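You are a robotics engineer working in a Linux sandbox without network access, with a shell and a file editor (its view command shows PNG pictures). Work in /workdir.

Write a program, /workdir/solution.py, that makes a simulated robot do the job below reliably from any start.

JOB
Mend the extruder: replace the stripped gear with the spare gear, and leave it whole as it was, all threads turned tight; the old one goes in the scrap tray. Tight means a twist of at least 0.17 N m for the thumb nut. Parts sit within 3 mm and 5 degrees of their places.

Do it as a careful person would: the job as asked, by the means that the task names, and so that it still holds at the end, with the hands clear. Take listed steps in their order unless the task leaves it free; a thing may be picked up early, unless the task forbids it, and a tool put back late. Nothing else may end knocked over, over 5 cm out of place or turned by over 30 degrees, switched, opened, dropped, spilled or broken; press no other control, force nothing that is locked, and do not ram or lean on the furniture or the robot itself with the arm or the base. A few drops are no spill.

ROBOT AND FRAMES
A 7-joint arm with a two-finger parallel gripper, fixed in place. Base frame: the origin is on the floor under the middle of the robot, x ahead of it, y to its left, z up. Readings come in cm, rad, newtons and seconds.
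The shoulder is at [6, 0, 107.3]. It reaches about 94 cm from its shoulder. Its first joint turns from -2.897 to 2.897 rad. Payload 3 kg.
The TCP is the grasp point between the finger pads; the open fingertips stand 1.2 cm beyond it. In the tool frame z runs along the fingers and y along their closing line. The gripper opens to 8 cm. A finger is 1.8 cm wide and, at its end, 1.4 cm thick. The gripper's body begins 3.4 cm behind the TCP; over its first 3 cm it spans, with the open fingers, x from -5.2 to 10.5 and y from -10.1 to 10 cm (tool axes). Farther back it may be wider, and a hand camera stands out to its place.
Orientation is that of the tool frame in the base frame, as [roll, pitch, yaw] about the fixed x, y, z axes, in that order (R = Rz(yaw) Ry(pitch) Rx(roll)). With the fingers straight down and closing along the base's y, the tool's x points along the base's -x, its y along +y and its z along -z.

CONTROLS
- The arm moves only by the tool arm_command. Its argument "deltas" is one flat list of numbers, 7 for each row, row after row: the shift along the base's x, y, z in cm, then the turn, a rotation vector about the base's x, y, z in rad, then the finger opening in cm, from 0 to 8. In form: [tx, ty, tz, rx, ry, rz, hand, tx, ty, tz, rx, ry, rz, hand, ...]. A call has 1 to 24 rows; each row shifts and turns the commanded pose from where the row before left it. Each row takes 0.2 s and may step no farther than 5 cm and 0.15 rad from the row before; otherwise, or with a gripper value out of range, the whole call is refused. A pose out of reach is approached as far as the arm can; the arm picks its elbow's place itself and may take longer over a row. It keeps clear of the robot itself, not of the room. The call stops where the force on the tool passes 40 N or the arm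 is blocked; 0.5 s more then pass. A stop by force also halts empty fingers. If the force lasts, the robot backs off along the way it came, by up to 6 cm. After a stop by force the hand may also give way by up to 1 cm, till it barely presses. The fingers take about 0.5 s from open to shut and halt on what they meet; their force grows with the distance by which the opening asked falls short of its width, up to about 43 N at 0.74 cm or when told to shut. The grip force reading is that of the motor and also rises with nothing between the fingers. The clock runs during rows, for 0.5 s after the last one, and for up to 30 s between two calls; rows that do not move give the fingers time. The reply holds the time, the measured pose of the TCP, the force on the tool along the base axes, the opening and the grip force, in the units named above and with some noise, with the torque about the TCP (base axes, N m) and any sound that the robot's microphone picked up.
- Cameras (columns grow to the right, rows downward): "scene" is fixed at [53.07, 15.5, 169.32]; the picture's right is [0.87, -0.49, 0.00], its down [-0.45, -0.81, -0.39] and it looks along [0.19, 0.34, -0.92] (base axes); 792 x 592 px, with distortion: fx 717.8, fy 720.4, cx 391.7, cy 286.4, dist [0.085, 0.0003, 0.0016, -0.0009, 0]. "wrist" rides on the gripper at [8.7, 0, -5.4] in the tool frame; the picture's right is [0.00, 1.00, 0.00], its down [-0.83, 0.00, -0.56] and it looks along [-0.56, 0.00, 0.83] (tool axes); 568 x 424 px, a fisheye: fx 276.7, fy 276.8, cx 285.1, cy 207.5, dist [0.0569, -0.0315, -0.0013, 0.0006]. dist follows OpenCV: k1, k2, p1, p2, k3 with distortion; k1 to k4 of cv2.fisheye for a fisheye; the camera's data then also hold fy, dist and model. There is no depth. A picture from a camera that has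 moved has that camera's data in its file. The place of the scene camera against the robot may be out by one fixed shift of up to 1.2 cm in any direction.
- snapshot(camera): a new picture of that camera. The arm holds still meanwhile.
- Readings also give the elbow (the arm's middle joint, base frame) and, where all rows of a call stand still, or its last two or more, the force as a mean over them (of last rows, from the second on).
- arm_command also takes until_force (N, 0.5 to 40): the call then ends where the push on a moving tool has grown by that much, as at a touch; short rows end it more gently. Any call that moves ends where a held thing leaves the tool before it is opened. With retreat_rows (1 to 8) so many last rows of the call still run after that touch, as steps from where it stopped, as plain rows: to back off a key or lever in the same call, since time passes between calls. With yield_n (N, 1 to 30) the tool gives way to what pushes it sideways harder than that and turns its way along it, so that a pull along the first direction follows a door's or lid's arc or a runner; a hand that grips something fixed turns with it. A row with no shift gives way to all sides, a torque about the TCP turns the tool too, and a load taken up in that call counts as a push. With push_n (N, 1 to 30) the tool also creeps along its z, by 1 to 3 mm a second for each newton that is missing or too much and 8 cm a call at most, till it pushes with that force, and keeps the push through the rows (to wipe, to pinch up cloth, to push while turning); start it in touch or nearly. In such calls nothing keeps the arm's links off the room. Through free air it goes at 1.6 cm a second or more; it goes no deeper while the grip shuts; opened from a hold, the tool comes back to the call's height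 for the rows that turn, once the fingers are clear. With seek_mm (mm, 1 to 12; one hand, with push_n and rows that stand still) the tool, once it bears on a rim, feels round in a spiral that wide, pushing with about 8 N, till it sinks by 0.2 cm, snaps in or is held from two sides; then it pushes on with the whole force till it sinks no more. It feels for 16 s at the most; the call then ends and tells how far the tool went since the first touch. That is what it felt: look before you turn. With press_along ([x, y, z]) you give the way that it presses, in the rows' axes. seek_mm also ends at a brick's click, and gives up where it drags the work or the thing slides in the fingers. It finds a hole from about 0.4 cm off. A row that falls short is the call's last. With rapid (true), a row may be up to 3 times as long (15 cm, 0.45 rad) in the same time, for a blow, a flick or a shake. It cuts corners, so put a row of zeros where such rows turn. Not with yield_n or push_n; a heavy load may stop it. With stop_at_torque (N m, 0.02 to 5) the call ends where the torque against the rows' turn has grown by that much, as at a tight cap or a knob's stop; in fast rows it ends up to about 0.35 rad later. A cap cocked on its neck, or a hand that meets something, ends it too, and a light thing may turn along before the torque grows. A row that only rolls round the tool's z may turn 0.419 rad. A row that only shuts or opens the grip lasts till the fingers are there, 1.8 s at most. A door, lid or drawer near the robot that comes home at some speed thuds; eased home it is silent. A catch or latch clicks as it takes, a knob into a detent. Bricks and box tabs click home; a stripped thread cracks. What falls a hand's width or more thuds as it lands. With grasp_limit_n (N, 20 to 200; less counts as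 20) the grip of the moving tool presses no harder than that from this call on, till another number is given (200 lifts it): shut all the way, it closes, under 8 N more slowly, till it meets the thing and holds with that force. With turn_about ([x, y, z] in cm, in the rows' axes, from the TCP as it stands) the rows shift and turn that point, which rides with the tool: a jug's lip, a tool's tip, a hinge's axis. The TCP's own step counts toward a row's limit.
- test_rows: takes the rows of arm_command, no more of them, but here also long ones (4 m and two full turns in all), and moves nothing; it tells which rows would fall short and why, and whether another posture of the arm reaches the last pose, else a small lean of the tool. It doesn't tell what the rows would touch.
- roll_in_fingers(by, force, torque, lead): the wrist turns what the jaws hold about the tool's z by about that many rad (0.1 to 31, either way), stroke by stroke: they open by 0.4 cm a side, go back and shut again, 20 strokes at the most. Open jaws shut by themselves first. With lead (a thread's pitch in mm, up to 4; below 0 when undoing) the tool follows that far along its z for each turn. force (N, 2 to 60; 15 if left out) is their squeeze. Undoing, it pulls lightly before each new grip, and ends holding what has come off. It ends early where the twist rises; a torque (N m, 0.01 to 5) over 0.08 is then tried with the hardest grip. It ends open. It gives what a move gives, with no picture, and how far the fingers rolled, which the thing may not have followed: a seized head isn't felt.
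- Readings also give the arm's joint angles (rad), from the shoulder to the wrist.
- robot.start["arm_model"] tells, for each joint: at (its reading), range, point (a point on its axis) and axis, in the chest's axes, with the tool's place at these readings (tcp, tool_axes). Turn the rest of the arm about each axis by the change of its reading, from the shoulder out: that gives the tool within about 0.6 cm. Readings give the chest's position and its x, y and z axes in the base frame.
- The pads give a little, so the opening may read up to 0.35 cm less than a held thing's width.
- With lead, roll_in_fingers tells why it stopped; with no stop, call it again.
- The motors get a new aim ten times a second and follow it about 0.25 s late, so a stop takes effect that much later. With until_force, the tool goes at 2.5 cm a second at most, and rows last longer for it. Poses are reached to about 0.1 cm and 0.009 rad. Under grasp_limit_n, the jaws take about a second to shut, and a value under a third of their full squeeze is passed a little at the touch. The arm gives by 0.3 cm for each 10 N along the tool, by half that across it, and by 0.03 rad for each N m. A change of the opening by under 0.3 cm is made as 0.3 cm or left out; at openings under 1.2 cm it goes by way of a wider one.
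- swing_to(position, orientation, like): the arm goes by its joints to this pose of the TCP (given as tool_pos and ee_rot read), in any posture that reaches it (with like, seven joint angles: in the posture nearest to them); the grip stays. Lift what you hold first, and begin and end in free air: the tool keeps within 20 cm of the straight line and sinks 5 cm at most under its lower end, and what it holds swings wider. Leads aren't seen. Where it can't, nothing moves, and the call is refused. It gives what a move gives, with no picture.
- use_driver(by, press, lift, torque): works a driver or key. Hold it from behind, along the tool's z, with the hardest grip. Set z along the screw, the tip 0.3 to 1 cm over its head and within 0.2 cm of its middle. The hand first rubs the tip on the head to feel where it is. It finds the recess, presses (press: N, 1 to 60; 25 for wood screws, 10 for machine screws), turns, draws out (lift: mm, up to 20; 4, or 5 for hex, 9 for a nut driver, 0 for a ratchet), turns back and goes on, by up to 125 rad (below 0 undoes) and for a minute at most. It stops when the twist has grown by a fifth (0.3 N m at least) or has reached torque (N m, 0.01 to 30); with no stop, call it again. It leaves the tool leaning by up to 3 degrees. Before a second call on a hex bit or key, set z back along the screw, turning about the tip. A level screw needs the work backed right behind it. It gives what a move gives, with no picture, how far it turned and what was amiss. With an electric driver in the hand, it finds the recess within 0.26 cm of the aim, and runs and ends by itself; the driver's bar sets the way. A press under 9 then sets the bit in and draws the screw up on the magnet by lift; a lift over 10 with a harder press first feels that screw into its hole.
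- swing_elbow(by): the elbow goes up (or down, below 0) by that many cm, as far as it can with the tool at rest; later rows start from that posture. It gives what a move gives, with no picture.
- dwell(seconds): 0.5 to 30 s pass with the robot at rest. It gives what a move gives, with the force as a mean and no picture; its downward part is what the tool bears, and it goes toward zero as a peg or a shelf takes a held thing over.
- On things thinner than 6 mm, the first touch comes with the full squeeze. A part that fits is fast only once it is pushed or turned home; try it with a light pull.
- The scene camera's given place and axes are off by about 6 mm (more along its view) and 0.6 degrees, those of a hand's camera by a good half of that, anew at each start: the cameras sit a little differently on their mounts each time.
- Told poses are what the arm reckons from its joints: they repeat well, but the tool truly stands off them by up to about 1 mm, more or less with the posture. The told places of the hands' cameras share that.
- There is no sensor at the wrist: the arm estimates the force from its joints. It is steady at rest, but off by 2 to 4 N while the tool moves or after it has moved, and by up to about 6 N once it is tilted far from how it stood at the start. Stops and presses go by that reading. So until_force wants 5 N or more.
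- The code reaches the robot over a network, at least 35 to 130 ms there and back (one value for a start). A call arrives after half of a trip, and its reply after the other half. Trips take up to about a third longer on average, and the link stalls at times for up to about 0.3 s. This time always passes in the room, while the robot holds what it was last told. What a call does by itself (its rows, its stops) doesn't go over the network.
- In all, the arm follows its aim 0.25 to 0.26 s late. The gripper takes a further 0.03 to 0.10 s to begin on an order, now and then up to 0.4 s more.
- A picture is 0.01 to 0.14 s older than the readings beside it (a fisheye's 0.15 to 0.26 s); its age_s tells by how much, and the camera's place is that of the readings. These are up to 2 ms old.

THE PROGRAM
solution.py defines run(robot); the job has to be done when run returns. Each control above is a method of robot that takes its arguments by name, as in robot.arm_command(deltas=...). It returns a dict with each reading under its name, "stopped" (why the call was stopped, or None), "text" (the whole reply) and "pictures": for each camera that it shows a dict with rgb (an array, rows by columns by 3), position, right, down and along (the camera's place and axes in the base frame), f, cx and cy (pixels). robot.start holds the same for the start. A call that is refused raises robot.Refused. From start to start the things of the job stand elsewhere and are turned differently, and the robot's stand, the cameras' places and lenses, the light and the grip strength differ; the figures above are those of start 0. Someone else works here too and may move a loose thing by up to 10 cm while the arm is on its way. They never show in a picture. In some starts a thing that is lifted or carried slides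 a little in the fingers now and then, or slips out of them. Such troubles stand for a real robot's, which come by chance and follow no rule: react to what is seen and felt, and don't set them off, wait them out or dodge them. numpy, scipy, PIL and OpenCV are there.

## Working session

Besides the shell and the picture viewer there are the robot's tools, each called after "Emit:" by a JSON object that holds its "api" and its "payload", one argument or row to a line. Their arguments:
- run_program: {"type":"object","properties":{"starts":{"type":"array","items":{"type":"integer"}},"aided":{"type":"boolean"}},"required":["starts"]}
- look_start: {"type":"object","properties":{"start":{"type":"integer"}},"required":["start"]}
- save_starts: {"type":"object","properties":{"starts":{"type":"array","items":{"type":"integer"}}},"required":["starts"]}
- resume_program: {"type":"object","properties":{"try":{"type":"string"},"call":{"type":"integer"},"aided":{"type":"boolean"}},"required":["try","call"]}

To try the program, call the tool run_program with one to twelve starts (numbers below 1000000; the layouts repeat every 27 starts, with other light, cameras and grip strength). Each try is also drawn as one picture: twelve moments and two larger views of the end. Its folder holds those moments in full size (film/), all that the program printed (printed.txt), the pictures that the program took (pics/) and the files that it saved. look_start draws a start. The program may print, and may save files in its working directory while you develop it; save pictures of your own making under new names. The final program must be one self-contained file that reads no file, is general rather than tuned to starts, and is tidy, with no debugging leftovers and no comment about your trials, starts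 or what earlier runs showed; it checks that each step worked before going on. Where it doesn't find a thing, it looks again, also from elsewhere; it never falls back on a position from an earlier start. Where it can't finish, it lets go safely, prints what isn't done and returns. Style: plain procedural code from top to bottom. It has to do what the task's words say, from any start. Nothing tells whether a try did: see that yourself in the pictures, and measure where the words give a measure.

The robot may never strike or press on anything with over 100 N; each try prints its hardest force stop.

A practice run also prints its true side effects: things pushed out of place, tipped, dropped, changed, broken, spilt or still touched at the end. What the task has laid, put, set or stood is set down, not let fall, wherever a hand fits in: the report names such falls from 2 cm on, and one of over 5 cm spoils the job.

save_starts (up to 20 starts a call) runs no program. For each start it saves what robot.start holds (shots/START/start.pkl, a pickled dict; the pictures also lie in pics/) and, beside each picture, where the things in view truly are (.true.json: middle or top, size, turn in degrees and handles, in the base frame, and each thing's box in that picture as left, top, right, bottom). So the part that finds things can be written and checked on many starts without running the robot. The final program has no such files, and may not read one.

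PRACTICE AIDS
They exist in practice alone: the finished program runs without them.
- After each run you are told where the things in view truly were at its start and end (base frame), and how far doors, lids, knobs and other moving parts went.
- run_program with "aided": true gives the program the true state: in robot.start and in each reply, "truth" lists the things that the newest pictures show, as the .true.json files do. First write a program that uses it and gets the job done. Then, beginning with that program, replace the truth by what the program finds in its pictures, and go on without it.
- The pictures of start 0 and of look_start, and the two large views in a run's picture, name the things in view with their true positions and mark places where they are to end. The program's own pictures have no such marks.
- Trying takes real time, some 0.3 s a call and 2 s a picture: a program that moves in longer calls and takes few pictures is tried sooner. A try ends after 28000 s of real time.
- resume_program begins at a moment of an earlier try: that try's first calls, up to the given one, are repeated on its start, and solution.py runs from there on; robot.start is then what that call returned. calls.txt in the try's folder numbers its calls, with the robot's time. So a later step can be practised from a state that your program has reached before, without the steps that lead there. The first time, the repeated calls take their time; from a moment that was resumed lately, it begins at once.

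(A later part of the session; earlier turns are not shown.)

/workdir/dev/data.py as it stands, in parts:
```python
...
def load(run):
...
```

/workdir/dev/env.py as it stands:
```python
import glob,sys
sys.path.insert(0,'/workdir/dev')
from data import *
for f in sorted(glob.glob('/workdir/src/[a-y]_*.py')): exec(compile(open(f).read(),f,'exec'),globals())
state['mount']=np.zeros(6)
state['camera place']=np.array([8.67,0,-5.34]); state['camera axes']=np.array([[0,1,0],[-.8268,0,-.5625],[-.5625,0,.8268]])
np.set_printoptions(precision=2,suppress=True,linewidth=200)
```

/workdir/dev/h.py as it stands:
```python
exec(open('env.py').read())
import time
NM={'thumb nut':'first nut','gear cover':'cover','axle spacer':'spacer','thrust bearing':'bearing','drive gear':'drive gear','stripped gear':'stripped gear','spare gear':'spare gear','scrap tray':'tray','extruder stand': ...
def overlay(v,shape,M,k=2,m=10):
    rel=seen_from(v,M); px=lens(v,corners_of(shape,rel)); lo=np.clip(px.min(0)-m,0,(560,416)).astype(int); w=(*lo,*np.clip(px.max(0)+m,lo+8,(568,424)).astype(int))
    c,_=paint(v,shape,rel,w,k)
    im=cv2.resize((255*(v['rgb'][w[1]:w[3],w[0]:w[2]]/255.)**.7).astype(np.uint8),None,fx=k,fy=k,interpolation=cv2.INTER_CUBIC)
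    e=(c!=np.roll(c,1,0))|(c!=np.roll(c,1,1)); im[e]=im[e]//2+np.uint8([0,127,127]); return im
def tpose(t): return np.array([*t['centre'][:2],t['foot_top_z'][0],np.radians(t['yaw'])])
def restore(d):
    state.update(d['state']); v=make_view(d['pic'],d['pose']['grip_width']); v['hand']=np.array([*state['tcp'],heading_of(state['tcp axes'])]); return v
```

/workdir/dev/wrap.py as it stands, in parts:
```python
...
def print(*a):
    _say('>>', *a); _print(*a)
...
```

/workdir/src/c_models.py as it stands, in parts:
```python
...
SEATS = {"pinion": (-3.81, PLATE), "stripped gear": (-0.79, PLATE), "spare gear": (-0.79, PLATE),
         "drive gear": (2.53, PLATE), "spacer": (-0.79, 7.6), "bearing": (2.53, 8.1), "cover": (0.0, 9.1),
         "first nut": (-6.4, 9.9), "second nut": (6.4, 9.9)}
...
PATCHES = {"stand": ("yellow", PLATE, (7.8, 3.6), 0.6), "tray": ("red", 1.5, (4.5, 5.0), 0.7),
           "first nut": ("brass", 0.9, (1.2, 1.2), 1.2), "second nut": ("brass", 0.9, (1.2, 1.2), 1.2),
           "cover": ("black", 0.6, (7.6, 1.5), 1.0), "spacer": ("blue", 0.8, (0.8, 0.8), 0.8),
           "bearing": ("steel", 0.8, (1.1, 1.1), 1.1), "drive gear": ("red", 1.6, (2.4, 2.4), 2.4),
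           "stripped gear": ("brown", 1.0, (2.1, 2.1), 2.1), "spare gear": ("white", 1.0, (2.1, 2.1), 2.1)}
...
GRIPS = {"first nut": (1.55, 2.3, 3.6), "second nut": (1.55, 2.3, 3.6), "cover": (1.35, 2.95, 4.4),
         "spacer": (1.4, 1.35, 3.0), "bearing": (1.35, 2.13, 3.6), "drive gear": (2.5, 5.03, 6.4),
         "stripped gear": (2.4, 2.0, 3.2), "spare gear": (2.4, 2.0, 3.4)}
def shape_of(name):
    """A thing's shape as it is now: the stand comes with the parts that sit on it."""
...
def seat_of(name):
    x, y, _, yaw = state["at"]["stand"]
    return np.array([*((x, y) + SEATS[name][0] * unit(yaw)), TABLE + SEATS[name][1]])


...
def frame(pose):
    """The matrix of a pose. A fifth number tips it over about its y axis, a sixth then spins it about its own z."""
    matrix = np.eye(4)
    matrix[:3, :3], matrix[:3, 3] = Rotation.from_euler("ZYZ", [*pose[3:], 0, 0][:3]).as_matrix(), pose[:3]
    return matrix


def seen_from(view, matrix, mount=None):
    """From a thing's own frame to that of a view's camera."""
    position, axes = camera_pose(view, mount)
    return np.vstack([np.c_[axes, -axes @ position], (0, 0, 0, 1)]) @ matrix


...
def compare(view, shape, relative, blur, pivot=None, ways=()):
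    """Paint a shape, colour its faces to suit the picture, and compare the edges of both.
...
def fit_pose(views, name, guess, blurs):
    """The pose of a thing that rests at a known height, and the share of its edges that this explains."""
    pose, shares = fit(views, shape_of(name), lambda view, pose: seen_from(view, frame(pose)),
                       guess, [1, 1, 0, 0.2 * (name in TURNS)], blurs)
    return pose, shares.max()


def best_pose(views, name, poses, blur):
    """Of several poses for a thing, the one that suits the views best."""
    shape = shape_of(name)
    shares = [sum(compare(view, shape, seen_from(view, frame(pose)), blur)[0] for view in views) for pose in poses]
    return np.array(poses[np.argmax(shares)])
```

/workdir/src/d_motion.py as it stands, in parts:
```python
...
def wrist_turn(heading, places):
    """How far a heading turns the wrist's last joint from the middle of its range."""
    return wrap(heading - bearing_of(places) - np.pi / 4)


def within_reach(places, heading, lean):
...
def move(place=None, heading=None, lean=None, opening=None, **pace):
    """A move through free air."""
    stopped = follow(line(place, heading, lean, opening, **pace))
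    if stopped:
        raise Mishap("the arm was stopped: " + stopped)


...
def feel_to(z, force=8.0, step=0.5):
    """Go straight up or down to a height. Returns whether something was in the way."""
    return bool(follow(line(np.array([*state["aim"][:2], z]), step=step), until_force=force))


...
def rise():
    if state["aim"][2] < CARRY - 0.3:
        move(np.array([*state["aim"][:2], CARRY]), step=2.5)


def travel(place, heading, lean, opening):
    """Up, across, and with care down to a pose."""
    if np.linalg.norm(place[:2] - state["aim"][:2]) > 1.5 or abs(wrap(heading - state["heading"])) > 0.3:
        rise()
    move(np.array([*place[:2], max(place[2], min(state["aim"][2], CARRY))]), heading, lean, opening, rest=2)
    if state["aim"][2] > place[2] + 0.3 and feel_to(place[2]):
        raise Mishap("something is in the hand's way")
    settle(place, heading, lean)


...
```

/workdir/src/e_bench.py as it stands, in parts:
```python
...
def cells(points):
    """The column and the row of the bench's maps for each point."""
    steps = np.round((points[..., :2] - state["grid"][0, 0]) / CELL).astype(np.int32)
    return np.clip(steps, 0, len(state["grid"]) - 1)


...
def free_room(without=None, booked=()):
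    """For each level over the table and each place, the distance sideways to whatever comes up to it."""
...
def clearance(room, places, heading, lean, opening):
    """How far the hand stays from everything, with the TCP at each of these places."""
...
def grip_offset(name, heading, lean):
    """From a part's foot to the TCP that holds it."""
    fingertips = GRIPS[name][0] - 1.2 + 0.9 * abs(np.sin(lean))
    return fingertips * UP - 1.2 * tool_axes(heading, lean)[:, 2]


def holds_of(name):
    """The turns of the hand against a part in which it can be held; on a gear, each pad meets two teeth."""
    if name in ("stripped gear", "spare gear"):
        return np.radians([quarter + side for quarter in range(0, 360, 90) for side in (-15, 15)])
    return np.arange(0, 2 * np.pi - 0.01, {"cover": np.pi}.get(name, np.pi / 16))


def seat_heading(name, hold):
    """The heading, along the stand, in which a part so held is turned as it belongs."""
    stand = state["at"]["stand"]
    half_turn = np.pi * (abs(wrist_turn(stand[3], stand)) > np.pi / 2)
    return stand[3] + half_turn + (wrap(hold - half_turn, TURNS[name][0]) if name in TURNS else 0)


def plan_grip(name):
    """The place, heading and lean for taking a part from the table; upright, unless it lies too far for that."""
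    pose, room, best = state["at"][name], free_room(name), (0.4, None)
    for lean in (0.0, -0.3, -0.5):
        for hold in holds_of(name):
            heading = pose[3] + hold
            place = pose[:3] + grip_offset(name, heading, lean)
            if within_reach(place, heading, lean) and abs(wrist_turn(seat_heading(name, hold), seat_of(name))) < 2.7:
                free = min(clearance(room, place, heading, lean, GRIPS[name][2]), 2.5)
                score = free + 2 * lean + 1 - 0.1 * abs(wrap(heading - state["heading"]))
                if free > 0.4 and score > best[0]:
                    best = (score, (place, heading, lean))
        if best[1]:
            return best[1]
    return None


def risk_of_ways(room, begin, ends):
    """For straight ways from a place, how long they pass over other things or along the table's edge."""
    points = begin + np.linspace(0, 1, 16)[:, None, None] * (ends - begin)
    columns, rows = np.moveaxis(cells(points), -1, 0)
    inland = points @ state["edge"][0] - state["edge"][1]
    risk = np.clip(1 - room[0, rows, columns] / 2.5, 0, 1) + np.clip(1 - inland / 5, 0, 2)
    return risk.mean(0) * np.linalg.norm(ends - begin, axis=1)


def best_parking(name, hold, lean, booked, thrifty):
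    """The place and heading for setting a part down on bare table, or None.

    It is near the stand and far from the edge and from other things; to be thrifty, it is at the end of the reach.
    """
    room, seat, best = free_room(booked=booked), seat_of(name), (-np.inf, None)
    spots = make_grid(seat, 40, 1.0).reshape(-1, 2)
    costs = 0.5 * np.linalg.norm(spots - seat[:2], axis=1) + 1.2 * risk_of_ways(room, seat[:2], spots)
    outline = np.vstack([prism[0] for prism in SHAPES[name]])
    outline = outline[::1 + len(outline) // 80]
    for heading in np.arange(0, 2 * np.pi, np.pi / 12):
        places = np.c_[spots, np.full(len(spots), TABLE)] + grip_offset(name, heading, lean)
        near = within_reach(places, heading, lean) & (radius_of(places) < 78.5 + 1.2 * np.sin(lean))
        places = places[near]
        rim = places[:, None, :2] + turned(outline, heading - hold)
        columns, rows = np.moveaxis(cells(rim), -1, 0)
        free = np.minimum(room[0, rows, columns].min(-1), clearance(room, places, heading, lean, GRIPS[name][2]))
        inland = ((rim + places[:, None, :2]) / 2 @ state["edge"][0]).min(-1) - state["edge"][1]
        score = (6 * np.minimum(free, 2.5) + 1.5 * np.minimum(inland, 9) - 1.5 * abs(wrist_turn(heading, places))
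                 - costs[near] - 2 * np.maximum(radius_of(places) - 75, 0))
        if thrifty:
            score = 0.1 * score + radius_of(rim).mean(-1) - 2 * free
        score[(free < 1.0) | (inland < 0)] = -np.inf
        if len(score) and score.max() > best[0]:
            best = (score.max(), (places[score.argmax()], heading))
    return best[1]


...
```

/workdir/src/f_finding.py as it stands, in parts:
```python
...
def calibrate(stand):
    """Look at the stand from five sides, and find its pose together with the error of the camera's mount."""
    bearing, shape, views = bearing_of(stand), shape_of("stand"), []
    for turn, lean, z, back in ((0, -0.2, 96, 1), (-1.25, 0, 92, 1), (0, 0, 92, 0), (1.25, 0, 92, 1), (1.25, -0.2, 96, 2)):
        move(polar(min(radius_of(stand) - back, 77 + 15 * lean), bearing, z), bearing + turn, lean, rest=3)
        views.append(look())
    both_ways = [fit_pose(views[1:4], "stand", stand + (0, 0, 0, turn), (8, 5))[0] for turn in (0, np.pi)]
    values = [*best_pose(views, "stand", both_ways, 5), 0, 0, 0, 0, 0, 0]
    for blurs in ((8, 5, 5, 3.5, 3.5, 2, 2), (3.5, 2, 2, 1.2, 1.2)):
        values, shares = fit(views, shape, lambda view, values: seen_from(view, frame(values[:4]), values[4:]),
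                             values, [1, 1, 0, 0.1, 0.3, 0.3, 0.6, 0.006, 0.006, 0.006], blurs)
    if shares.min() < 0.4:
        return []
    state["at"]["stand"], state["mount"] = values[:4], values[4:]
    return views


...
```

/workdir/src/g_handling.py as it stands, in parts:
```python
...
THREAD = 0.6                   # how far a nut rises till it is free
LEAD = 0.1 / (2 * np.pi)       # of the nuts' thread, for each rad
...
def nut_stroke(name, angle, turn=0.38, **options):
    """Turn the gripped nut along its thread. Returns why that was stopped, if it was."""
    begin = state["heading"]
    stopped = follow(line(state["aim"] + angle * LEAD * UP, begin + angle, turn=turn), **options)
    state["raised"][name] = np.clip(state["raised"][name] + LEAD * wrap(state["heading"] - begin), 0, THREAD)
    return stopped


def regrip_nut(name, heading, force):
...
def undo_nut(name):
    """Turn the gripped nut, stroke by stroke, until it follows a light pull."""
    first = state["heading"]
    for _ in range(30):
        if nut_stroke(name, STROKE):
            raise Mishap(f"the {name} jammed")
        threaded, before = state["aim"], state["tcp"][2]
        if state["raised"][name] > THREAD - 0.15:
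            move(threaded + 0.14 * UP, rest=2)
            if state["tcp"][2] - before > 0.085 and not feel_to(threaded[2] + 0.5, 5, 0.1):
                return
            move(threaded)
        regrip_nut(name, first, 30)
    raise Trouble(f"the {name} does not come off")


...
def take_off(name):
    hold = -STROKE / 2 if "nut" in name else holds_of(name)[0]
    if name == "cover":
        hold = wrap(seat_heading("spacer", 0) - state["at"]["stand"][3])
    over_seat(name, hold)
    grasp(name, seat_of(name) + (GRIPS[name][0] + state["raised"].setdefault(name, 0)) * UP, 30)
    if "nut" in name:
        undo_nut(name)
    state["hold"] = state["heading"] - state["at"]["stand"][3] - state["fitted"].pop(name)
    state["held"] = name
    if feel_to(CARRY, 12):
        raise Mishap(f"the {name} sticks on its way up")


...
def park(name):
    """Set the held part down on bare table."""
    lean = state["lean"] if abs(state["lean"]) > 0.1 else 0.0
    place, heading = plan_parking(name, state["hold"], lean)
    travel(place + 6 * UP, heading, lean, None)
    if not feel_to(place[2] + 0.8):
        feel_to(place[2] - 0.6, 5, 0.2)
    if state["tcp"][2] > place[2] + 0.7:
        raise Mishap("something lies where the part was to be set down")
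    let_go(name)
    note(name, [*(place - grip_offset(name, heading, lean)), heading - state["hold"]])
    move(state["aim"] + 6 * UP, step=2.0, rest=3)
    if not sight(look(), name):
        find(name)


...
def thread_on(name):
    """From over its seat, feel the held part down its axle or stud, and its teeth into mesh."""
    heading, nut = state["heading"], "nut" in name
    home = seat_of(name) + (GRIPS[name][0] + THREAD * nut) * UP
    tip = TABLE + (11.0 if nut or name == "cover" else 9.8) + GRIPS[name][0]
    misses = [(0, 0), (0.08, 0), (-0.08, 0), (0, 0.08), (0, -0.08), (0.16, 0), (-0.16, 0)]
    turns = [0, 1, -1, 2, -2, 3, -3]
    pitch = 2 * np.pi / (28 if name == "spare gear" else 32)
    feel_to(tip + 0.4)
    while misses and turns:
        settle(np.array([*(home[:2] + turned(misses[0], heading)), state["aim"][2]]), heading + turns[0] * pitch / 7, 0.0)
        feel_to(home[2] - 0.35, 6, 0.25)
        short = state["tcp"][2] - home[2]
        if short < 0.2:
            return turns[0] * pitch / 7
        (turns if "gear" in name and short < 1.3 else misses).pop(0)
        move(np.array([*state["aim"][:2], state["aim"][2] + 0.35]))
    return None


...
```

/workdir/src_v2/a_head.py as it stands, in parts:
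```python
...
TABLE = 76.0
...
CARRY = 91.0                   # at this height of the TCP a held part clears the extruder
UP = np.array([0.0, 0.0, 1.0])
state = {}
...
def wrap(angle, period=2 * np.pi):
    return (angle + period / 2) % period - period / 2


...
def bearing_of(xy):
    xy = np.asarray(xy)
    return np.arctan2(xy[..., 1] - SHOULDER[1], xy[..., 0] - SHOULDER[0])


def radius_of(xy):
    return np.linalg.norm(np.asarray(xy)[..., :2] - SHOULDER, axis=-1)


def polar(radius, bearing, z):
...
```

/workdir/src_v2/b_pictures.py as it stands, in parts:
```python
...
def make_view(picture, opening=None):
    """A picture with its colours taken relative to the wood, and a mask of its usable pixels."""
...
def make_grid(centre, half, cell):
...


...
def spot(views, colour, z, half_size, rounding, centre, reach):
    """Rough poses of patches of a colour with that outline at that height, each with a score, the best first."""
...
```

View /tmp/m.png

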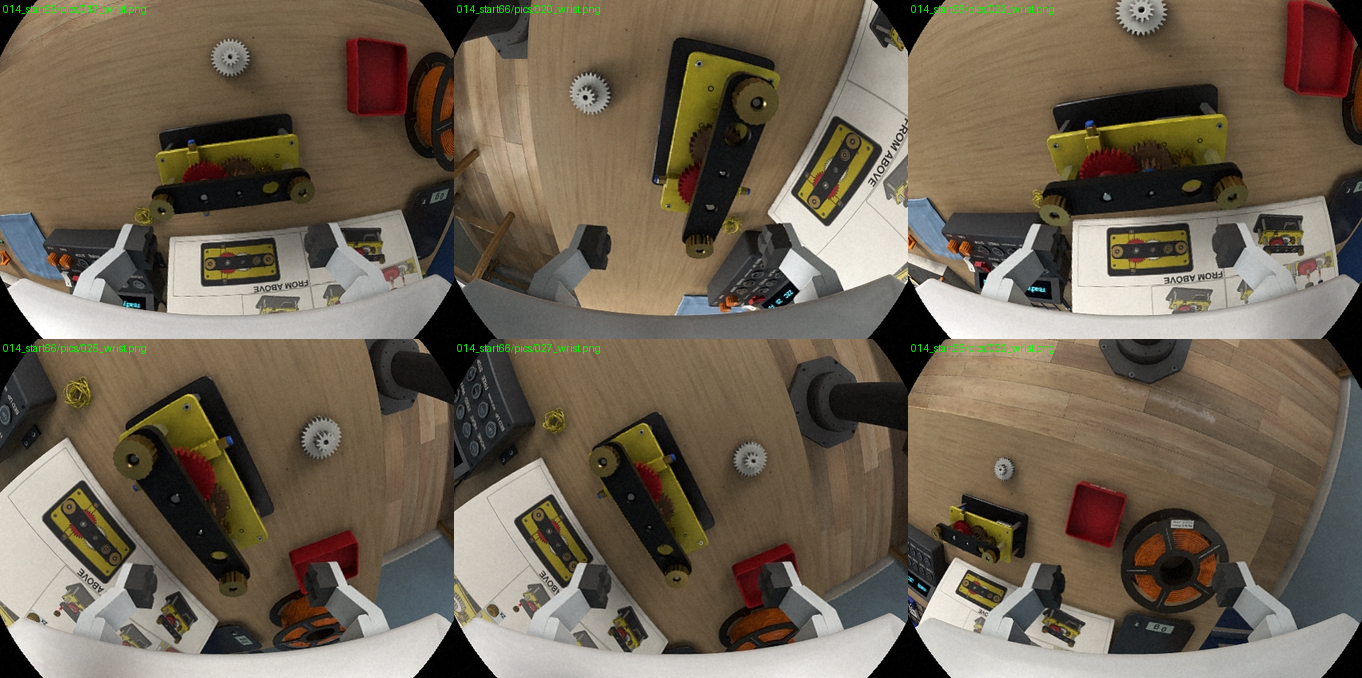

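```bash
cd /workdir/dev && cat > t8.py <<'EOF'
exec(open('h.py').read())
for run in sys.argv[1:]:
    D=load(run)
    state.update(held=None,edge=None,at={},raised={},heading=0.7,lean=0,mount=np.zeros(6)); state['fitted']={p:0 for p in SEATS if p!='spare gear'}
    ic=[k for k,d in enumerate(D) if 'calib' in d['tag']][:5]
    V=[make_view(D[k]['pic'],8) for k in ic]; S=[make_view(D[k]['pic'],8) for k in range(ic[0]-5,ic[0])]
    T=[tpose(t) for d in D for t in d['truth'] if t['name']=='extruder stand' and 'centre' in t][0]
    sp=spot(S,*PATCHES['stand'],polar(68,bearing_of(T),TABLE),35); stand=sp[0][0]
    both=[fit_pose(V[1:4], "stand", stand + (0, 0, 0, turn), (8, 5)) for turn in (0, np.pi)]
    shape=shape_of('stand')
    print(run,'true',T,'spot',stand-T,'%.2f'%sp[0][1])
    for p,s in both:
        print('   ',p-T,[np.round([compare(v,shape,seen_from(v,frame(p)),bl)[0] for v in V],2) for bl in (5,3.5)])
EOF
python3 t8.py 014_start66 014_start61 014_start55 014_start57 014_start60
```

```text
014_start66 true [64.9  47.8  76.   -0.75] spot [-0.9  -0.95  0.    3.11] 0.43
    [-0.8  -0.82  0.    3.13] [array([0.55, 0.36, 0.28, 0.27, 0.45]), array([0.21, 0.26, 0.08, 0.1 , 0.23])]
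    [-0.82 -0.82  0.    6.27] [array([0.59, 0.32, 0.32, 0.33, 0.49]), array([0.25, 0.22, 0.1 , 0.14, 0.28])]
014_start61 true [52.6  41.2  76.   -0.49] spot [-0.06 -0.56  0.    3.11] 0.42
    [-0.11 -0.35  0.    3.13] [array([0.8 , 0.79, 0.7 , 0.66, 0.7 ]), array([0.71, 0.73, 0.62, 0.53, 0.61])]
    [-0.12 -0.36  0.    6.28] [array([0.9 , 0.86, 0.83, 0.73, 0.75]), array([0.86, 0.8 , 0.76, 0.61, 0.67])]
014_start55 true [50.6 49.6 76.  -0.4] spot [-0.33 -0.24  0.    3.11] 0.43
    [-0.09 -0.14  0.    3.13] [array([0.85, 0.73, 0.76, 0.74, 0.78]), array([0.76, 0.62, 0.64, 0.62, 0.69])]
    [-0.08 -0.15  0.    6.28] [array([0.95, 0.79, 0.88, 0.83, 0.88]), array([0.9 , 0.66, 0.78, 0.73, 0.82])]
014_start57 true [39.4  67.9  76.   -0.66] spot [-0.59 -0.88  0.    3.11] 0.48
    [-0.44 -0.66  0.    3.12] [array([0.63, 0.37, 0.43, 0.33, 0.43]), array([0.33, 0.14, 0.16, 0.21, 0.2 ])]
    [-0.47 -0.62  0.    6.26] [array([0.72, 0.35, 0.54, 0.36, 0.51]), array([0.43, 0.15, 0.24, 0.24, 0.25])]
014_start60 true [51.7  47.9  76.    0.16] spot [-0.36 -0.3   0.    0.02] 0.42
    [-0.07 -0.11  0.    0.  ] [array([0.94, 0.79, 0.87, 0.88, 0.92]), array([0.92, 0.71, 0.82, 0.81, 0.88])]
    [-0.05 -0.12  0.    3.15] [array([0.83, 0.67, 0.74, 0.77, 0.82]), array([0.75, 0.59, 0.66, 0.68, 0.73])]
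```

```bash
cd /workdir && cp -r src src_v3 && python3 - <<'EOF'
import re
p='src/f_finding.py'; s=open(p).read()
s=s.replace('''    both_ways = [fit_pose(views[1:4], "stand", stand + (0, 0, 0, turn), (8, 5))[0] for turn in (0, np.pi)]
    values = [*best_pose(views, "stand", both_ways, 5), 0, 0, 0, 0, 0, 0]
    for blurs in ((8, 5, 5, 3.5, 3.5, 2, 2), (3.5, 2, 2, 1.2, 1.2)):''','''    stand = best_pose(views[::4], "stand", poses_round(stand, 1.8, 0.6), 5)
    both_ways = [fit_pose(views[1:4], "stand", stand + (0, 0, 0, turn), (8, 5))[0] for turn in (0, np.pi)]
    values = [*best_pose(views, "stand", both_ways, 3.5), 0, 0, 0, 0, 0, 0]
    for blurs in ((5, 5, 3.5, 3.5, 2, 2), (3.5, 2, 2, 1.2, 1.2)):''')
open(p,'w').write(s)
p='src/c_models.py'; s=open(p).read()
s=s.replace('''def best_pose(views''','''def poses_round(pose, half, step):
    return [np.array([*place, *pose[2:]]) for place in make_grid(pose, half, step).reshape(-1, 2)]


def best_pose(views''')
open(p,'w').write(s)
EOF
cd dev && cat > t8.py <<'EOF'
exec(open('h.py').read())
cv2.setNumThreads(1)
for run in sys.argv[1:]:
    D=load(run)
    state.update(held=None,edge=None,at={},raised={},heading=0.7,lean=0,mount=np.zeros(6)); state['fitted']={p:0 for p in SEATS if p!='spare gear'}
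    ic=[k for k,d in enumerate(D) if 'calib' in d['tag']][:5]
    V=[make_view(D[k]['pic'],8) for k in ic]; S=[make_view(D[k]['pic'],8) for k in range(ic[0]-5,ic[0])]
    T=[tpose(t) for d in D for t in d['truth'] if t['name']=='extruder stand' and 'centre' in t][0]
    sp=spot(S,*PATCHES['stand'],polar(68,bearing_of(T),TABLE),35); stand=sp[0][0]
    it=iter(V); move=lambda *a,**k:None; look=lambda:next(it); t0=time.process_time()
    f0=globals().get('f0',fit); sh=[0]
    def fit(*a):
        r=f0(*a); sh[0]=r[1]; return r
    ok=calibrate(stand); e=state['at'].get('stand',T*0)-T; e[3]=wrap(e[3])
    print(run,'spot',(stand-T)[:2],len(ok),e,(state['mount']*[1,1,1,1e3,1e3,1e3]),sh[0],'%.0f'%(time.process_time()-t0),flush=True)
EOF
export OMP_NUM_THREADS=1 OPENBLAS_NUM_THREADS=1
(python3 t8.py $(cd ../runs; ls -d 014*) > /tmp/a.txt &  python3 t8.py $(cd ../runs; ls -d 013* | grep -v 'start2$') > /tmp/b.txt; wait); cat /tmp/a.txt /tmp/b.txt
```

```text
014_start55 spot [-0.33 -0.24] 5 [ 0.06  0.06  0.   -0.  ] [ 0.06  0.01 -0.44  3.61  2.35 -0.94] [0.78 0.79 0.75 0.73 0.72] 28
014_start57 spot [-0.59 -0.88] 5 [-0.09  0.13  0.   -0.01] [-0.13 -0.02 -0.4   3.15  1.42 -1.75] [0.74 0.68 0.67 0.71 0.79] 23
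014_start60 spot [-0.36 -0.3 ] 5 [-0.02 -0.01  0.    0.01] [-0.18 -0.06 -0.04  4.36 -5.96 -0.81] [0.81 0.77 0.75 0.68 0.7 ] 27
014_start61 spot [-0.06 -0.56] 5 [-0.03 -0.11  0.   -0.01] [ 0.24  0.13 -0.17  2.61  5.01 -1.64] [0.69 0.82 0.62 0.56 0.62] 27
014_start62 spot [-0.22 -0.34] 5 [-0.03 -0.05  0.   -0.  ] [ 0.08 -0.06  0.57 -0.39 -7.88  5.27] [0.73 0.68 0.65 0.78 0.8 ] 25
014_start64 spot [-0.99 -0.78] 5 [-0.12  0.17  0.    0.01] [ 0.2   0.73  0.   -2.76 -4.48 -1.9 ] [0.72 0.62 0.61 0.65 0.75] 25
014_start65 spot [-0.7  -0.72] 5 [-0.04  0.06  0.   -0.  ] [ 0.04  0.14 -0.41  3.97  1.27  2.36] [0.7  0.71 0.63 0.62 0.72] 25
014_start66 spot [-0.9  -0.95] 5 [ 0.03 -0.03  0.   -0.  ] [ -0.26  -0.05  -0.73   4.02 -10.1   -1.22] [0.76 0.73 0.69 0.77 0.78] 25
014_start69 spot [-0.31 -0.61] 5 [-0.03  0.01  0.    0.  ] [-0.   -0.09 -0.41 -0.34 -0.07 -2.05] [0.77 0.69 0.68 0.72 0.79] 23
014_start70 spot [-0.18 -0.19] 5 [ 0.05 -0.03  0.   -0.  ] [ 0.1   0.03 -0.56 -3.98 -0.65 -3.26] [0.75 0.8  0.69 0.73 0.75] 28
014_start73 spot [-0.63 -0.9 ] 5 [-0.04  0.11  0.    0.01] [-0.24  0.38 -0.03  5.6  -7.2   5.03] [0.79 0.73 0.71 0.77 0.81] 23
014_start76 spot [-0.36 -0.26] 5 [ 0.   -0.07  0.   -0.  ] [-0.16 -0.29  0.71  2.58 -0.46 -4.3 ] [0.74 0.82 0.7  0.7  0.73] 28
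013_start13 spot [-0.78 -0.57] 5 [ 0.16 -0.18  0.   -0.01] [-0.21 -0.07 -0.61  0.66  5.67  0.02] [0.77 0.69 0.72 0.71 0.7 ] 26
013_start14 spot [-0.55 -0.63] 5 [0.05 0.04 0.   0.  ] [-0.11 -0.11 -0.24  0.49 -1.61  5.52] [0.72 0.68 0.65 0.74 0.78] 23
013_start17 spot [-0.21 -0.81] 5 [-0.04 -0.07  0.   -0.  ] [ 0.28 -0.47 -0.32 -0.31 -7.45 -0.83] [0.78 0.72 0.68 0.73 0.79] 23
013_start18 spot [ 0.12 -0.29] 5 [ 0.09  0.02  0.   -0.01] [-0.01 -0.37  0.18 -1.88 -4.77 -0.7 ] [0.78 0.72 0.74 0.69 0.72] 27
013_start20 spot [ 0.31 -0.15] 5 [ 0.04  0.04  0.   -0.01] [ 0.27 -0.16 -0.13 -9.65 -2.41  6.94] [0.73 0.67 0.66 0.78 0.81] 24
013_start23 spot [-0.45 -0.75] 5 [-0.06  0.    0.    0.01] [-0.07  0.12  0.41  0.43 -2.06  6.05] [0.77 0.73 0.68 0.77 0.81] 23
013_start25 spot [ 0.16 -0.36] 5 [-0.01 -0.06  0.    0.  ] [ 0.17  0.04 -0.71  3.81 -6.09  7.45] [0.78 0.72 0.75 0.73 0.78] 26
013_start27 spot [-0.81 -0.35] 5 [ 0.02 -0.02  0.    0.  ] [-0.18  0.11  0.11 -1.    1.75  2.59] [0.76 0.71 0.69 0.72 0.76] 26
013_start4 spot [-0.63 -0.3 ] 5 [-0.01 -0.03  0.    0.01] [-0.52 -0.18 -0.   -3.3  -7.66  2.32] [0.72 0.65 0.62 0.68 0.75] 23
013_start5 spot [-0.41 -0.68] 5 [ 0.05 -0.12  0.   -0.  ] [  0.06   0.3    0.14   0.43 -10.17   1.62] [0.79 0.68 0.68 0.68 0.79] 30
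013_start9 spot [ 0.01 -0.55] 5 [-0.07 -0.06  0.   -0.01] [-0.09 -0.12 -0.1   1.88 -2.63 -4.1 ] [0.79 0.75 0.73 0.68 0.71] 28
```

```bash
cd /workdir && diff -r src src_v3 | head -30; cat dev/e10.py; cat dev/t6.py
```

```text
diff -r src/c_models.py src_v3/c_models.py
237,240d236
< def poses_round(pose, half, step):
<     return [np.array([*place, *pose[2:]]) for place in make_grid(pose, half, step).reshape(-1, 2)]
< 
< 
diff -r src/f_finding.py src_v3/f_finding.py
20d19
<     stand = best_pose(views[::4], "stand", poses_round(stand, 1.8, 0.6), 5)
22,23c21,22
<     values = [*best_pose(views, "stand", both_ways, 3.5), 0, 0, 0, 0, 0, 0]
<     for blurs in ((5, 5, 3.5, 3.5, 2, 2), (3.5, 2, 2, 1.2, 1.2)):
---
>     values = [*best_pose(views, "stand", both_ways, 5), 0, 0, 0, 0, 0, 0]
>     for blurs in ((8, 5, 5, 3.5, 3.5, 2, 2), (3.5, 2, 2, 1.2, 1.2)):
def begin(robot):
    state.clear()
    state.update(robot=robot, mount=np.zeros(6), opening=8.0, held=None, edge=None, at={}, raised={})
    state["fitted"] = {name: 0.0 for name in SEATS if name != "spare gear"}
    take_reading(robot.start)
    aim_from_reading()
    camera = robot.start["pictures"]["wrist"]
    state["camera place"] = (np.array(camera["position"]) - state["tcp"]) @ state["tcp axes"]
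    state["camera axes"] = np.array([camera["right"], camera["down"], camera["along"]]) @ state["tcp axes"]

def tr(name):
    T = [t for t in state['robot'].truth if t['name'] == NM.get(name, name) and 'centre' in t]
    if 'nut' in name and len(T) == 2:
        other = 'second nut' if name == 'first nut' else 'first nut'
        o = seat_of(other)[:2] if other in state['fitted'] else state['at'].get(other, seat_of(other))[:2]
        T.sort(key=lambda t: -np.linalg.norm(np.array(t['centre'][:2]) - o))
    return T[0] if T else None

def drop(name, goal, heading, rng, back):
    mode = rng.choice(['side', 'down', 'top'], p=[.55, .25, .2]); o = GRIPS[name][2]
    if back: rise()
    way = line(np.array([*goal[:2], CARRY]), heading, 0.0)
    if mode == 'side':
        k = rng.integers(1, len(way) + 1); state['held'] = None
        follow(way[:k - 1] + [(*w[:3], o) for w in way[k - 1:k + 2]])
    elif (mode == 'down') != back or not back and mode == 'down':
        follow(way)
        z = rng.uniform(goal[2] + 2, CARRY) if not back else CARRY - rng.uniform(0, 1.5)
        feel_to(z); state['held'] = None; set_grip(o)
    else:
        if back: feel_to(rng.uniform(81, 90))
        state['held'] = None; set_grip(o)
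    at = state['tcp'].copy(); take_reading(state['robot'].dwell(seconds=2.0)); rise()
    views = survey(bearing_of(state['at']['stand']))
    t = tr(name)
    if t is None:
        print('DROP', name, mode, at, 'unseen'); return None
    c = np.array(t['centre']); u = turned(at[:2] - state['at']['stand'][:2], -state['at']['stand'][3]); w = turned(c[:2] - state['at']['stand'][:2], -state['at']['stand'][3])
    print('DROP', name, mode, 'from', u.round(1), 'z %.1f' % at[2], 'to', w.round(1), 'z', t['foot_top_z'], 'tilt', t['tilt'], 'moved %.1f' % np.linalg.norm(c[:2] - at[:2]))
    if c[2] > 70:
        for turn in (0, 1.4, -1.0):
            b = bearing_of(c); move(polar(np.clip(radius_of(c) - 2, 40, 76), b, 93), b + turn, 0.0, 6.0, rest=3); close_look()
    return t

def close_look(): return look()

def clear_away(name, t):
    c = np.array(t['centre']); s = state['at']['stand']; w = turned(c[:2] - s[:2], -s[3])
    state['at'][name] = np.array([*c[:2], TABLE, np.radians(t['yaw'])])
    if t['foot_top_z'][0] > 80 and abs(w[0]) < 9 and abs(w[1]) < 5:
        h = seat_heading('spacer', 0); travel(np.array([*c[:2], CARRY]), h, 0.0, GRIPS[name][2] + .6)
        feel_to(c[2] + 0.8); set_grip(0, 30); print('stand grab', state['reading']['grip_width'], state['tcp'])
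        feel_to(CARRY, 12); del state['at'][name]
        p, h = plan_parking(name, 0, 0.0); travel(p + 2 * UP, h, 0.0, None); feel_to(p[2], 5); set_grip(GRIPS[name][2] + .6); rise()
        state['at'][name] = np.array([*p[:2], TABLE, h]); return False
    return t['tilt'] < 3 and abs(t['foot_top_z'][0] - 76) < .1

def run(robot):
    begin(robot); get_to_know_bench(); rng = np.random.default_rng(int(abs(state['mount'][0]) * 1e6))
    find('tray'); find('spare gear'); again = []
    for name in ["first nut", "second nut", "cover", "spacer", "bearing", "drive gear", "stripped gear"]:
        try:
            take_off(name); place, heading = plan_parking(name, state['hold'], 0.0)
            t = drop(name, place, heading, rng, False)
            if t and clear_away(name, t): again.append(name)
        except (Mishap, Trouble) as e:
            print('ERR', name, e); recover(); state['fitted'].pop(name, 0)
    for name in ['spare gear'] + again[::-1]:
        try:
            pick_up(name); t = drop(name, seat_of(name), seat_heading(name, state['hold']), rng, True)
            if t: state['at'][name] = np.array([*t['centre'][:2], TABLE, 0])
        except (Mishap, Trouble) as e:
            print('ERR', name, e); recover()
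exec(open('t5.py').read().split("if __name__")[0])
ims=[]
for run in sys.argv[1:]:
    D=load(run); t0=time.time()
    state.update(held=None,edge=None,at={},raised={},heading=0.7,lean=0); state['fitted']={p:0 for p in SEATS if p!='spare gear'}
    V=[make_view(d['pic'],8) for d in D if d['tag'] in('survey','calib')]
    T={}
    for d in D:
        for t in d['truth']:
            if t['name'] in NM and 'centre' in t: T.setdefault(NM[t['name']],tpose(t))
    state['at']['stand']=T['stand']
    map_bench(V,T['stand']); raw=carve_heights(V,state['grid'])
    for n in('spare gear','tray'):
        pick_out(V[:5],n); e=state['at'][n][:2]-T[n][:2] if n in T else None
        note(n,T.get(n,state['at'][n])); print(run,n,e,end=' ')
    print('map %.1fs'%(time.time()-t0),end=' '); t0=time.time()
    g=plan_grip('spare gear')
    if g[2]:
        hold=g[1]-state['at'].pop('spare gear')[3]; p,h=plan_parking('spare gear',hold,g[2]); note('spare gear',[*(p-grip_offset('spare gear',h,g[2])),h-hold])
    for n in ["first nut", "second nut", "cover", "spacer", "bearing", "drive gear"]:
        try: del state['fitted'][n]; p,h=plan_parking(n,0,0.); note(n,[*p[:2],76,h])
        except Trouble as e: print(e)
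    g=plan_grip('spare gear'); s=plan_scrapping()
    print('plan %.1fs'%(time.time()-t0),'spare lean',g and g[2],g and '%.1f'%clearance(free_room('spare gear'),*g,3.4),'scrap z %.1f clear %.1f'%(s[0][2],clearance(free_room('tray'),*s,3.0)))
    H=np.max([state['heights']]+[heights_of(placed(shape_of(n),p)) for n,p in state['at'].items()],0)
    im=cv2.applyColorMap(np.clip(H*18,0,255).astype(np.uint8),cv2.COLORMAP_TURBO)[...,::-1].copy()
    im[abs(state['grid']@state['edge'][0]-state['edge'][1])<.3]=255
    im=cv2.resize(im,None,fx=2,fy=2,interpolation=cv2.INTER_NEAREST)
    for pl in (g,s):
        if pl: cv2.polylines(im,[cells(pl[0][:2]+turned([(4,10),(-4,10),(-4,2),(-10,0),(-4,-2),(-4,-10),(4,-10)],pl[1]))*2],True,(255,255,255))
    ims.append(im[::-1])
tile(ims,4,'/tmp/m.jpg')
```

```bash
cd /workdir && for s in 5 9 13 14 20; do echo "== $s"; grep -E "touch put_on.*thread_on|done thread_on" runs/013_start$s/trace.txt | sed -e 's/put_on://' -e 's/\/thread_on//' | cut -c1-110 | grep touch; done | head -70
```

```text
== 5
317 608s touch spare gear goal 83.65 [74.11 30.91 84.2 ] [1.0, -1.4, -1.8]
350 657s touch drive gear goal 83.75 [72.7  27.98 84.03] [0.3, -1.4, -0.2]
379 702s touch bearing goal 85.10 [72.69 27.97 85.47] [-0.1, -1.1, -1.3]
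408 747s touch spacer goal 84.65 [74.13 30.9  84.96] [1.2, -1.4, 0.8]
451 817s touch cover goal 86.10 [73.86 30.15 86.45] [-1.0, -1.1, -2.1]
480 858s touch second nut goal 87.55 [70.95 24.44 87.82] [-0.1, -1.7, 0.2]
539 990s touch first nut goal 87.55 [76.62 35.82 87.87] [0.6, -0.8, -0.7]
== 9
301 566s touch spare gear goal 83.65 [48.23 59.99 83.98] [-2.2, -0.7, 0.9]
359 648s touch bearing goal 85.10 [51.45 60.9  85.44] [-1.1, -0.8, 1.0]
388 688s touch spacer goal 84.65 [48.31 59.95 84.93] [-0.7, -0.1, 0.6]
446 771s touch second nut goal 87.55 [55.26 61.88 87.85] [-1.1, 0.3, 2.2]
509 914s touch first nut goal 87.55 [42.98 58.28 87.94] [0.0, -1.2, -0.1]
== 13
321 634s touch spare gear goal 83.65 [64.76 43.07 83.95] [-2.0, 2.3, 0.1]
350 679s touch drive gear goal 83.75 [67.95 43.51 84.11] [-2.9, 1.7, -0.4]
379 721s touch bearing goal 85.10 [68.03 43.51 85.46] [-2.6, 1.3, 1.7]
437 810s touch cover goal 86.10 [65.45 43.18 86.44] [-1.7, 1.4, -0.4]
534 1022s touch second nut goal 87.55 [72.62 42.16 87.66] [-1.5, 1.6, 0.1]
610 1214s touch second nut goal 87.55 [72.97 38.07 87.77] [-1.4, 1.9, -0.5]
673 1366s touch first nut goal 87.55 [60.57 40.95 87.83] [-2.2, 1.4, 0.8]
773 1609s touch first nut goal 87.55 [60.92 45.23 88.31] [-0.8, 0.8, 0.2]
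777 1614s touch first nut goal 87.55 [60.91 45.14 87.93] [-2.0, 0.2, 0.3]
== 14
345 662s touch spare gear goal 83.65 [55.56 60.14 84.04] [0.0, -1.1, 0.6]
374 705s touch drive gear goal 83.75 [57.48 57.5  84.1 ] [0.2, -0.4, 0.6]
403 748s touch bearing goal 85.10 [57.53 57.45 85.47] [1.0, 1.1, 1.1]
432 792s touch spacer goal 84.65 [55.56 60.15 84.97] [-0.6, -0.1, 1.4]
461 835s touch cover goal 86.10 [56.01 59.53 87.02] [0.3, -0.6, -0.6]
465 840s touch cover goal 86.10 [55.97 59.55 87.  ] [1.1, -1.2, -0.9]
469 845s touch cover goal 86.10 [56.05 59.51 87.  ] [-1.3, 0.5, 0.0]
473 850s touch cover goal 86.10 [56.05 59.45 87.  ] [0.4, -0.1, -0.1]
477 854s touch cover goal 86.10 [56.03 59.57 86.99] [0.0, 0.2, -0.1]
481 859s touch cover goal 86.10 [55.96 59.55 87.02] [1.5, -3.4, 0.8]
485 864s touch cover goal 86.10 [56.05 59.48 86.98] [-1.6, 0.8, 0.1]
553 970s touch second nut goal 87.55 [59.84 54.32 87.85] [1.0, -0.1, -0.5]
618 1122s touch first nut goal 87.55 [52.39 64.56 87.91] [-0.2, -0.7, -0.4]
== 20
328 603s touch spare gear goal 83.65 [55.24 58.75 87.83] [-0.7, -1.9, 0.5]
332 608s touch spare gear goal 83.65 [55.24 58.76 87.05] [-0.8, 0.1, 1.8]
336 615s touch spare gear goal 83.65 [55.25 58.67 83.95] [-0.2, -1.1, 2.9]
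394 698s touch bearing goal 85.10 [56.58 55.73 85.45] [0.3, -0.4, 2.2]
451 790s touch spacer goal 84.65 [55.23 58.74 86.78] [-0.7, -2.0, 0.0]
455 795s touch spacer goal 84.65 [55.25 58.76 86.83] [-0.1, -0.8, 1.5]
488 843s touch cover goal 86.10 [55.47 58.09 86.47] [0.4, -0.7, 0.8]
537 914s touch second nut goal 87.55 [58.21 52.13 87.87] [-0.4, -1.0, -0.1]
598 1049s touch first nut goal 87.55 [53.16 63.81 88.42] [-0.8, -1.2, 1.6]
602 1054s touch first nut goal 87.55 [53.1  63.79 88.11] [-0.6, 0.1, 1.1]
606 1058s touch first nut goal 87.55 [53.25 63.71 88.49] [-0.6, -0.4, 2.1]
610 1063s touch first nut goal 87.55 [53.13 63.76 88.07] [-1.4, 0.2, 1.8]
```

```bash
cd /workdir && python3 - <<'EOF'
def sub(p,a,b):
    s=open(p).read(); assert s.count(a)==1,(p,a,s.count(a)); open(p,'w').write(s.replace(a,b))
sub('src/d_motion.py','''    if np.linalg.norm(place[:2] - state["aim"][:2]) > 1.5 or abs(wrap(heading - state["heading"])) > 0.3:
        rise()
    move(np.array([*place[:2], max(place[2], min(state["aim"][2], CARRY))]), heading, lean, opening, rest=2)
''','''    far = np.linalg.norm(place[:2] - state["aim"][:2]) > 1.5 or abs(wrap(heading - state["heading"])) > 0.3
    step = 1.6 if state["held"] else 4.0
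    if far:
        rise()
    level = max(place[2], min(state["aim"][2], CARRY))
    if far and (state["held"] or max(abs(lean), abs(state["lean"])) > 0.1):
        move(np.array([*turning_place(state["aim"][:2], place[:2], lean), level]), step=step)
        move(None, heading, lean)
    move(np.array([*place[:2], level]), heading, lean, opening, step=step, rest=2)
''')
sub('src/e_bench.py','''def best_parking(''','''def turning_place(begin, end, lean):
    """A place over bare table by way of which the hand goes from one place to another, and where it turns."""
    room, spots = free_room(), make_grid((begin + end) / 2, 15, 1.0).reshape(-1, 2)
    limit = 79 if max(abs(lean), abs(state["lean"])) < 0.1 else 70
    spots = spots[(radius_of(spots) < limit) & (radius_of(spots) > 42)]
    costs = sum(risk_of_ways(room, place, spots) + 0.25 * np.linalg.norm(spots - place, axis=1) for place in (begin, end))
    return spots[np.argmin(costs + 6 * risk_at(room, spots))]


def best_parking(''')
sub('src/e_bench.py','''def risk_of_ways(room, begin, ends):
    """For straight ways from a place, how long they pass over other things or along the table's edge."""
    points = begin + np.linspace(0, 1, 16)[:, None, None] * (ends - begin)
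    columns, rows = np.moveaxis(cells(points), -1, 0)
    inland = points @ state["edge"][0] - state["edge"][1]
    risk = np.clip(1 - room[0, rows, columns] / 2.5, 0, 1) + np.clip(1 - inland / 5, 0, 2)
    return risk.mean(0) * np.linalg.norm(ends - begin, axis=1)
''','''def risk_at(room, points):
    """How much each place lies over other things or near the table's edge."""
    columns, rows = np.moveaxis(cells(points), -1, 0)
    inland = points @ state["edge"][0] - state["edge"][1]
    return np.clip(1 - room[0, rows, columns] / 2.5, 0, 1) + np.clip(1 - inland / 5, 0, 2)


def risk_of_ways(room, begin, ends):
    points = begin + np.linspace(0, 1, 16)[:, None, None] * (ends - begin)
    return risk_at(room, points).mean(0) * np.linalg.norm(ends - begin, axis=1)
''')
sub('src/e_bench.py','''    for lean in (0.0, -0.3, -0.5):
        for hold in holds_of(name):
            heading = pose[3] + hold
            place = pose[:3] + grip_offset(name, heading, lean)
            if within_reach(place, heading, lean) and abs(wrist_turn(seat_heading(name, hold), seat_of(name))) < 2.7:
                free = min(clearance(room, place, heading, lean, GRIPS[name][2]), 2.5)
                score = free + 2 * lean + 1 - 0.1 * abs(wrap(heading - state["heading"]))
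''','''    for lean in (0.0, -0.3, 0.25, -0.45, -0.6):
        for hold in holds_of(name):
            heading = pose[3] + hold
            place = pose[:3] + grip_offset(name, heading, lean)
            seatable = lean or abs(wrist_turn(seat_heading(name, hold), seat_of(name))) < 2.7
            if within_reach(place, heading, lean) and seatable:
                free = min(clearance(room, place, heading, lean, GRIPS[name][2]), 2.5)
                score = free + 1 - 0.1 * abs(wrap(heading - state["heading"]))
''')
sub('src/e_bench.py','''        free = np.minimum(room[0, rows, columns].min(-1), clearance(room, places, heading, lean, GRIPS[name][2]))
''','''        free = np.min([room[0, rows, columns].min(-1),
                       *(clearance(room, places, heading, way, GRIPS[name][2]) for way in {lean, 0.0})], axis=0)
''')
sub('src/g_handling.py','''    state["raised"][name] = np.clip(state["raised"][name] + LEAD * wrap(state["heading"] - begin), 0, THREAD)
''','''    state["raised"][name] = np.clip(state["raised"][name] + LEAD * wrap(state["heading"] - begin), 0, THREAD)
    # A nut that is gripped off its middle pulls the hand aside by twice that much in half a turn.
    state["at"]["stand"][:2] += 0.5 * (state["tcp"] - state["aim"])[:2]
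''')
sub('src/g_handling.py','''        if state["raised"][name] > THREAD - 0.15:
            move(threaded + 0.14 * UP, rest=2)
            if state["tcp"][2] - before > 0.085 and not feel_to(threaded[2] + 0.5, 5, 0.1):
                return
            move(threaded)
''','''        if state["raised"][name] > THREAD - 0.04:
            for pull in (0.35, 0.8):
                move(threaded + pull * UP, step=0.2, rest=2)
                if state["tcp"][2] - before < pull - 0.1:
                    break
            else:
                return
            move(threaded)
''')
sub('src/g_handling.py','''    if feel_to(CARRY, 12):
        raise''','''    if feel_to(CARRY):
        raise''')
sub('src/g_handling.py','''        feel_to(home[2] - 0.35, 6, 0.25)
        short = state["tcp"][2] - home[2]
''','''        if not feel_to(home[2] - 0.7, 6, 0.25):
            break
        short = state["tcp"][2] - home[2]
''')
sub('src/g_handling.py','''    if not feel_to(place[2] + 0.8):
        feel_to(place[2] - 0.6, 5, 0.2)
    if state["tcp"][2] > place[2] + 0.7:
''','''    if not feel_to(place[2] + 1.2):
        feel_to(place[2] - 0.6, 5, 0.2)
    if state["tcp"][2] > place[2] + 1.3:
''')
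EOF
cd dev; cat t5.py | head -20; python3 calls.py 013_start5 60 78 | cut -c1-170
```

```text
exec(open('env.py').read())
import time
NM={'thumb nut':'first nut','gear cover':'cover','axle spacer':'spacer','thrust bearing':'bearing','drive gear':'drive gear','stripped gear':'stripped gear','spare gear':'spare gear','scrap tray':'tray','extruder stand':'stand'}
def overlay(v,shape,k=2,m=10):
    w=window_round(v,shape,m); c,_=paint(v,(shape,None),w,k)
    im=cv2.resize((255*(v['rgb'][w[1]:w[3],w[0]:w[2]]/255.)**.7).astype(np.uint8),None,fx=k,fy=k,interpolation=cv2.INTER_CUBIC)
    e=(c!=np.roll(c,1,0))|(c!=np.roll(c,1,1)); im[e]=im[e]//2+np.uint8([0,127,127]); return im
def tpose(t): return np.array([*t['centre'][:2],t['foot_top_z'][0],np.radians(t['yaw'])])
def restore(d):
    state.update(d['state']); v=make_view(d['pic'],d['pose']['grip_width']); v['hand']=np.array([*state['tcp'],heading_of(state['tcp axes'])]); return v
if __name__=='__main__':
  state['fitted']={p:0 for p in SEATS if p!='spare gear'}
  D=load('011_start1'); V=[make_view(d['pic'],8) for d in D if d['tag']=='calib']; W=shape_of('stand')
  scene=lambda x:(placed(W,x[:4]),x[4:])
  x,sh=fit(V,scene,[*tpose(th(D[0],'extruder stand')[0]),0,0,0,0,0,0],[.03,.03,0,.004,.03,.03,.04,.002,.002,.004],[1,1,1,.1,.3,.3,.6,.006,.006,.006],[3.5,3.5,2,2,1.2,1.2,1.2])
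  print(x*1000,sh); state['mount']=x[4:]
  R={}
  for run in ('007_start1','008_start1','009_start1'):
    for d in load(run):
        if d['cam']!='wrist' or d['tag']=='start': continue
60 112.9 regrip_nut n12 d[0. 0. 0.] r-3.00 o0.0 p[76.65 35.91 87.38] yaw2.11 F[ 0.9 -0.5 -0.6] Tz0.09 g2.28  
61 115.1 nut_stroke n8 d[0.   0.   0.05] r3.00 o0.0 p[76.62 35.99 87.41] yaw-1.17 F[-3.1 -0.1  0.1] Tz0.01 g2.28  
62 119.0 regrip_nut n12 d[0. 0. 0.] r-3.00 o0.0 p[76.65 35.95 87.42] yaw2.11 F[-1.4 -2.2  0.9] Tz0.07 g2.28  
63 121.1 nut_stroke n8 d[0.   0.   0.05] r3.00 o0.0 p[76.63 35.98 87.46] yaw-1.17 F[-0.3  0.8  0.6] Tz0.04 g2.28  
64 125.0 regrip_nut n12 d[0. 0. 0.] r-3.00 o0.0 p[76.66 35.95 87.51] yaw2.11 F[-0.1 -2.1  0.5] Tz0.01 g2.31  
65 127.2 nut_stroke n8 d[0.   0.   0.05] r3.00 o0.0 p[76.66 35.95 87.54] yaw-1.17 F[-0.2  0.6 -1.4] Tz-0.13 g2.31  
66 131.1 regrip_nut n12 d[0. 0. 0.] r-3.00 o0.0 p[76.66 35.94 87.55] yaw2.11 F[-0.5 -1.7 -0.8] Tz0.05 g2.3  
67 133.3 nut_stroke n8 d[0.   0.   0.05] r3.00 o0.0 p[76.61 35.99 87.56] yaw-1.17 F[-3.4  0.3 -0.6] Tz-0.08 g2.3  
68 137.1 regrip_nut n12 d[0. 0. 0.] r-3.00 o0.0 p[76.62 35.96 87.58] yaw2.11 F[ 0.3 -0.4  0.5] Tz0.00 g2.28  
69 139.3 nut_stroke n8 d[0.   0.   0.05] r3.00 o0.0 p[76.61 35.99 87.61] yaw-1.17 F[-2.9  0.  -0.4] Tz-0.07 g2.28  
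70 143.2 regrip_nut n12 d[0. 0. 0.] r-3.00 o0.0 p[76.67 35.94 87.64] yaw2.11 F[-1.2 -0.1 -0.2] Tz0.07 g2.3  
71 145.5 nut_stroke n8 d[0.   0.   0.05] r3.00 o0.0 p[76.62 36.02 87.67] yaw-1.17 F[-2.5  0.9  0.3] Tz0.05 g2.3  
72 149.4 regrip_nut n12 d[0. 0. 0.] r-3.00 o0.0 p[76.67 35.92 87.72] yaw2.11 F[ 0.8 -1.5  0.5] Tz0.04 g2.31  
73 151.9 nut_stroke n8 d[0.   0.   0.05] r3.00 o0.0 p[76.62 36.06 87.75] yaw-1.17 F[-1.7  0.5  1. ] Tz-0.02 g2.31  
74 153.1 move       n3 d[0.   0.   0.14] r0.00 o0.0 p[76.62 36.05 87.75] yaw-1.17 F[-2.   1.  -0.3] Tz0.01 g2.31  
75 153.9 move       n1 d[ 0.    0.   -0.14] r0.00 o0.0 p[76.62 36.05 87.75] yaw-1.17 F[-2.5  0.7  1.1] Tz0.02 g2.31  
76 157.9 regrip_nut n12 d[0. 0. 0.] r-3.00 o0.0 p[76.66 35.96 87.71] yaw2.11 F[-0.7 -0.8  0.8] Tz-0.02 g2.3  
77 160.1 nut_stroke n8 d[0.   0.   0.05] r3.00 o0.0 p[76.58 36.07 87.76] yaw-1.17 F[-1.9 -1.4  0.8] Tz-0.06 g2.3  
78 161.3 move       n3 d[0.   0.   0.14] r0.00 o0.0 p[76.59 36.07 87.76] yaw-1.17 F[-1.2 -0.5 -0.7] Tz-0.06 g2.3  
```

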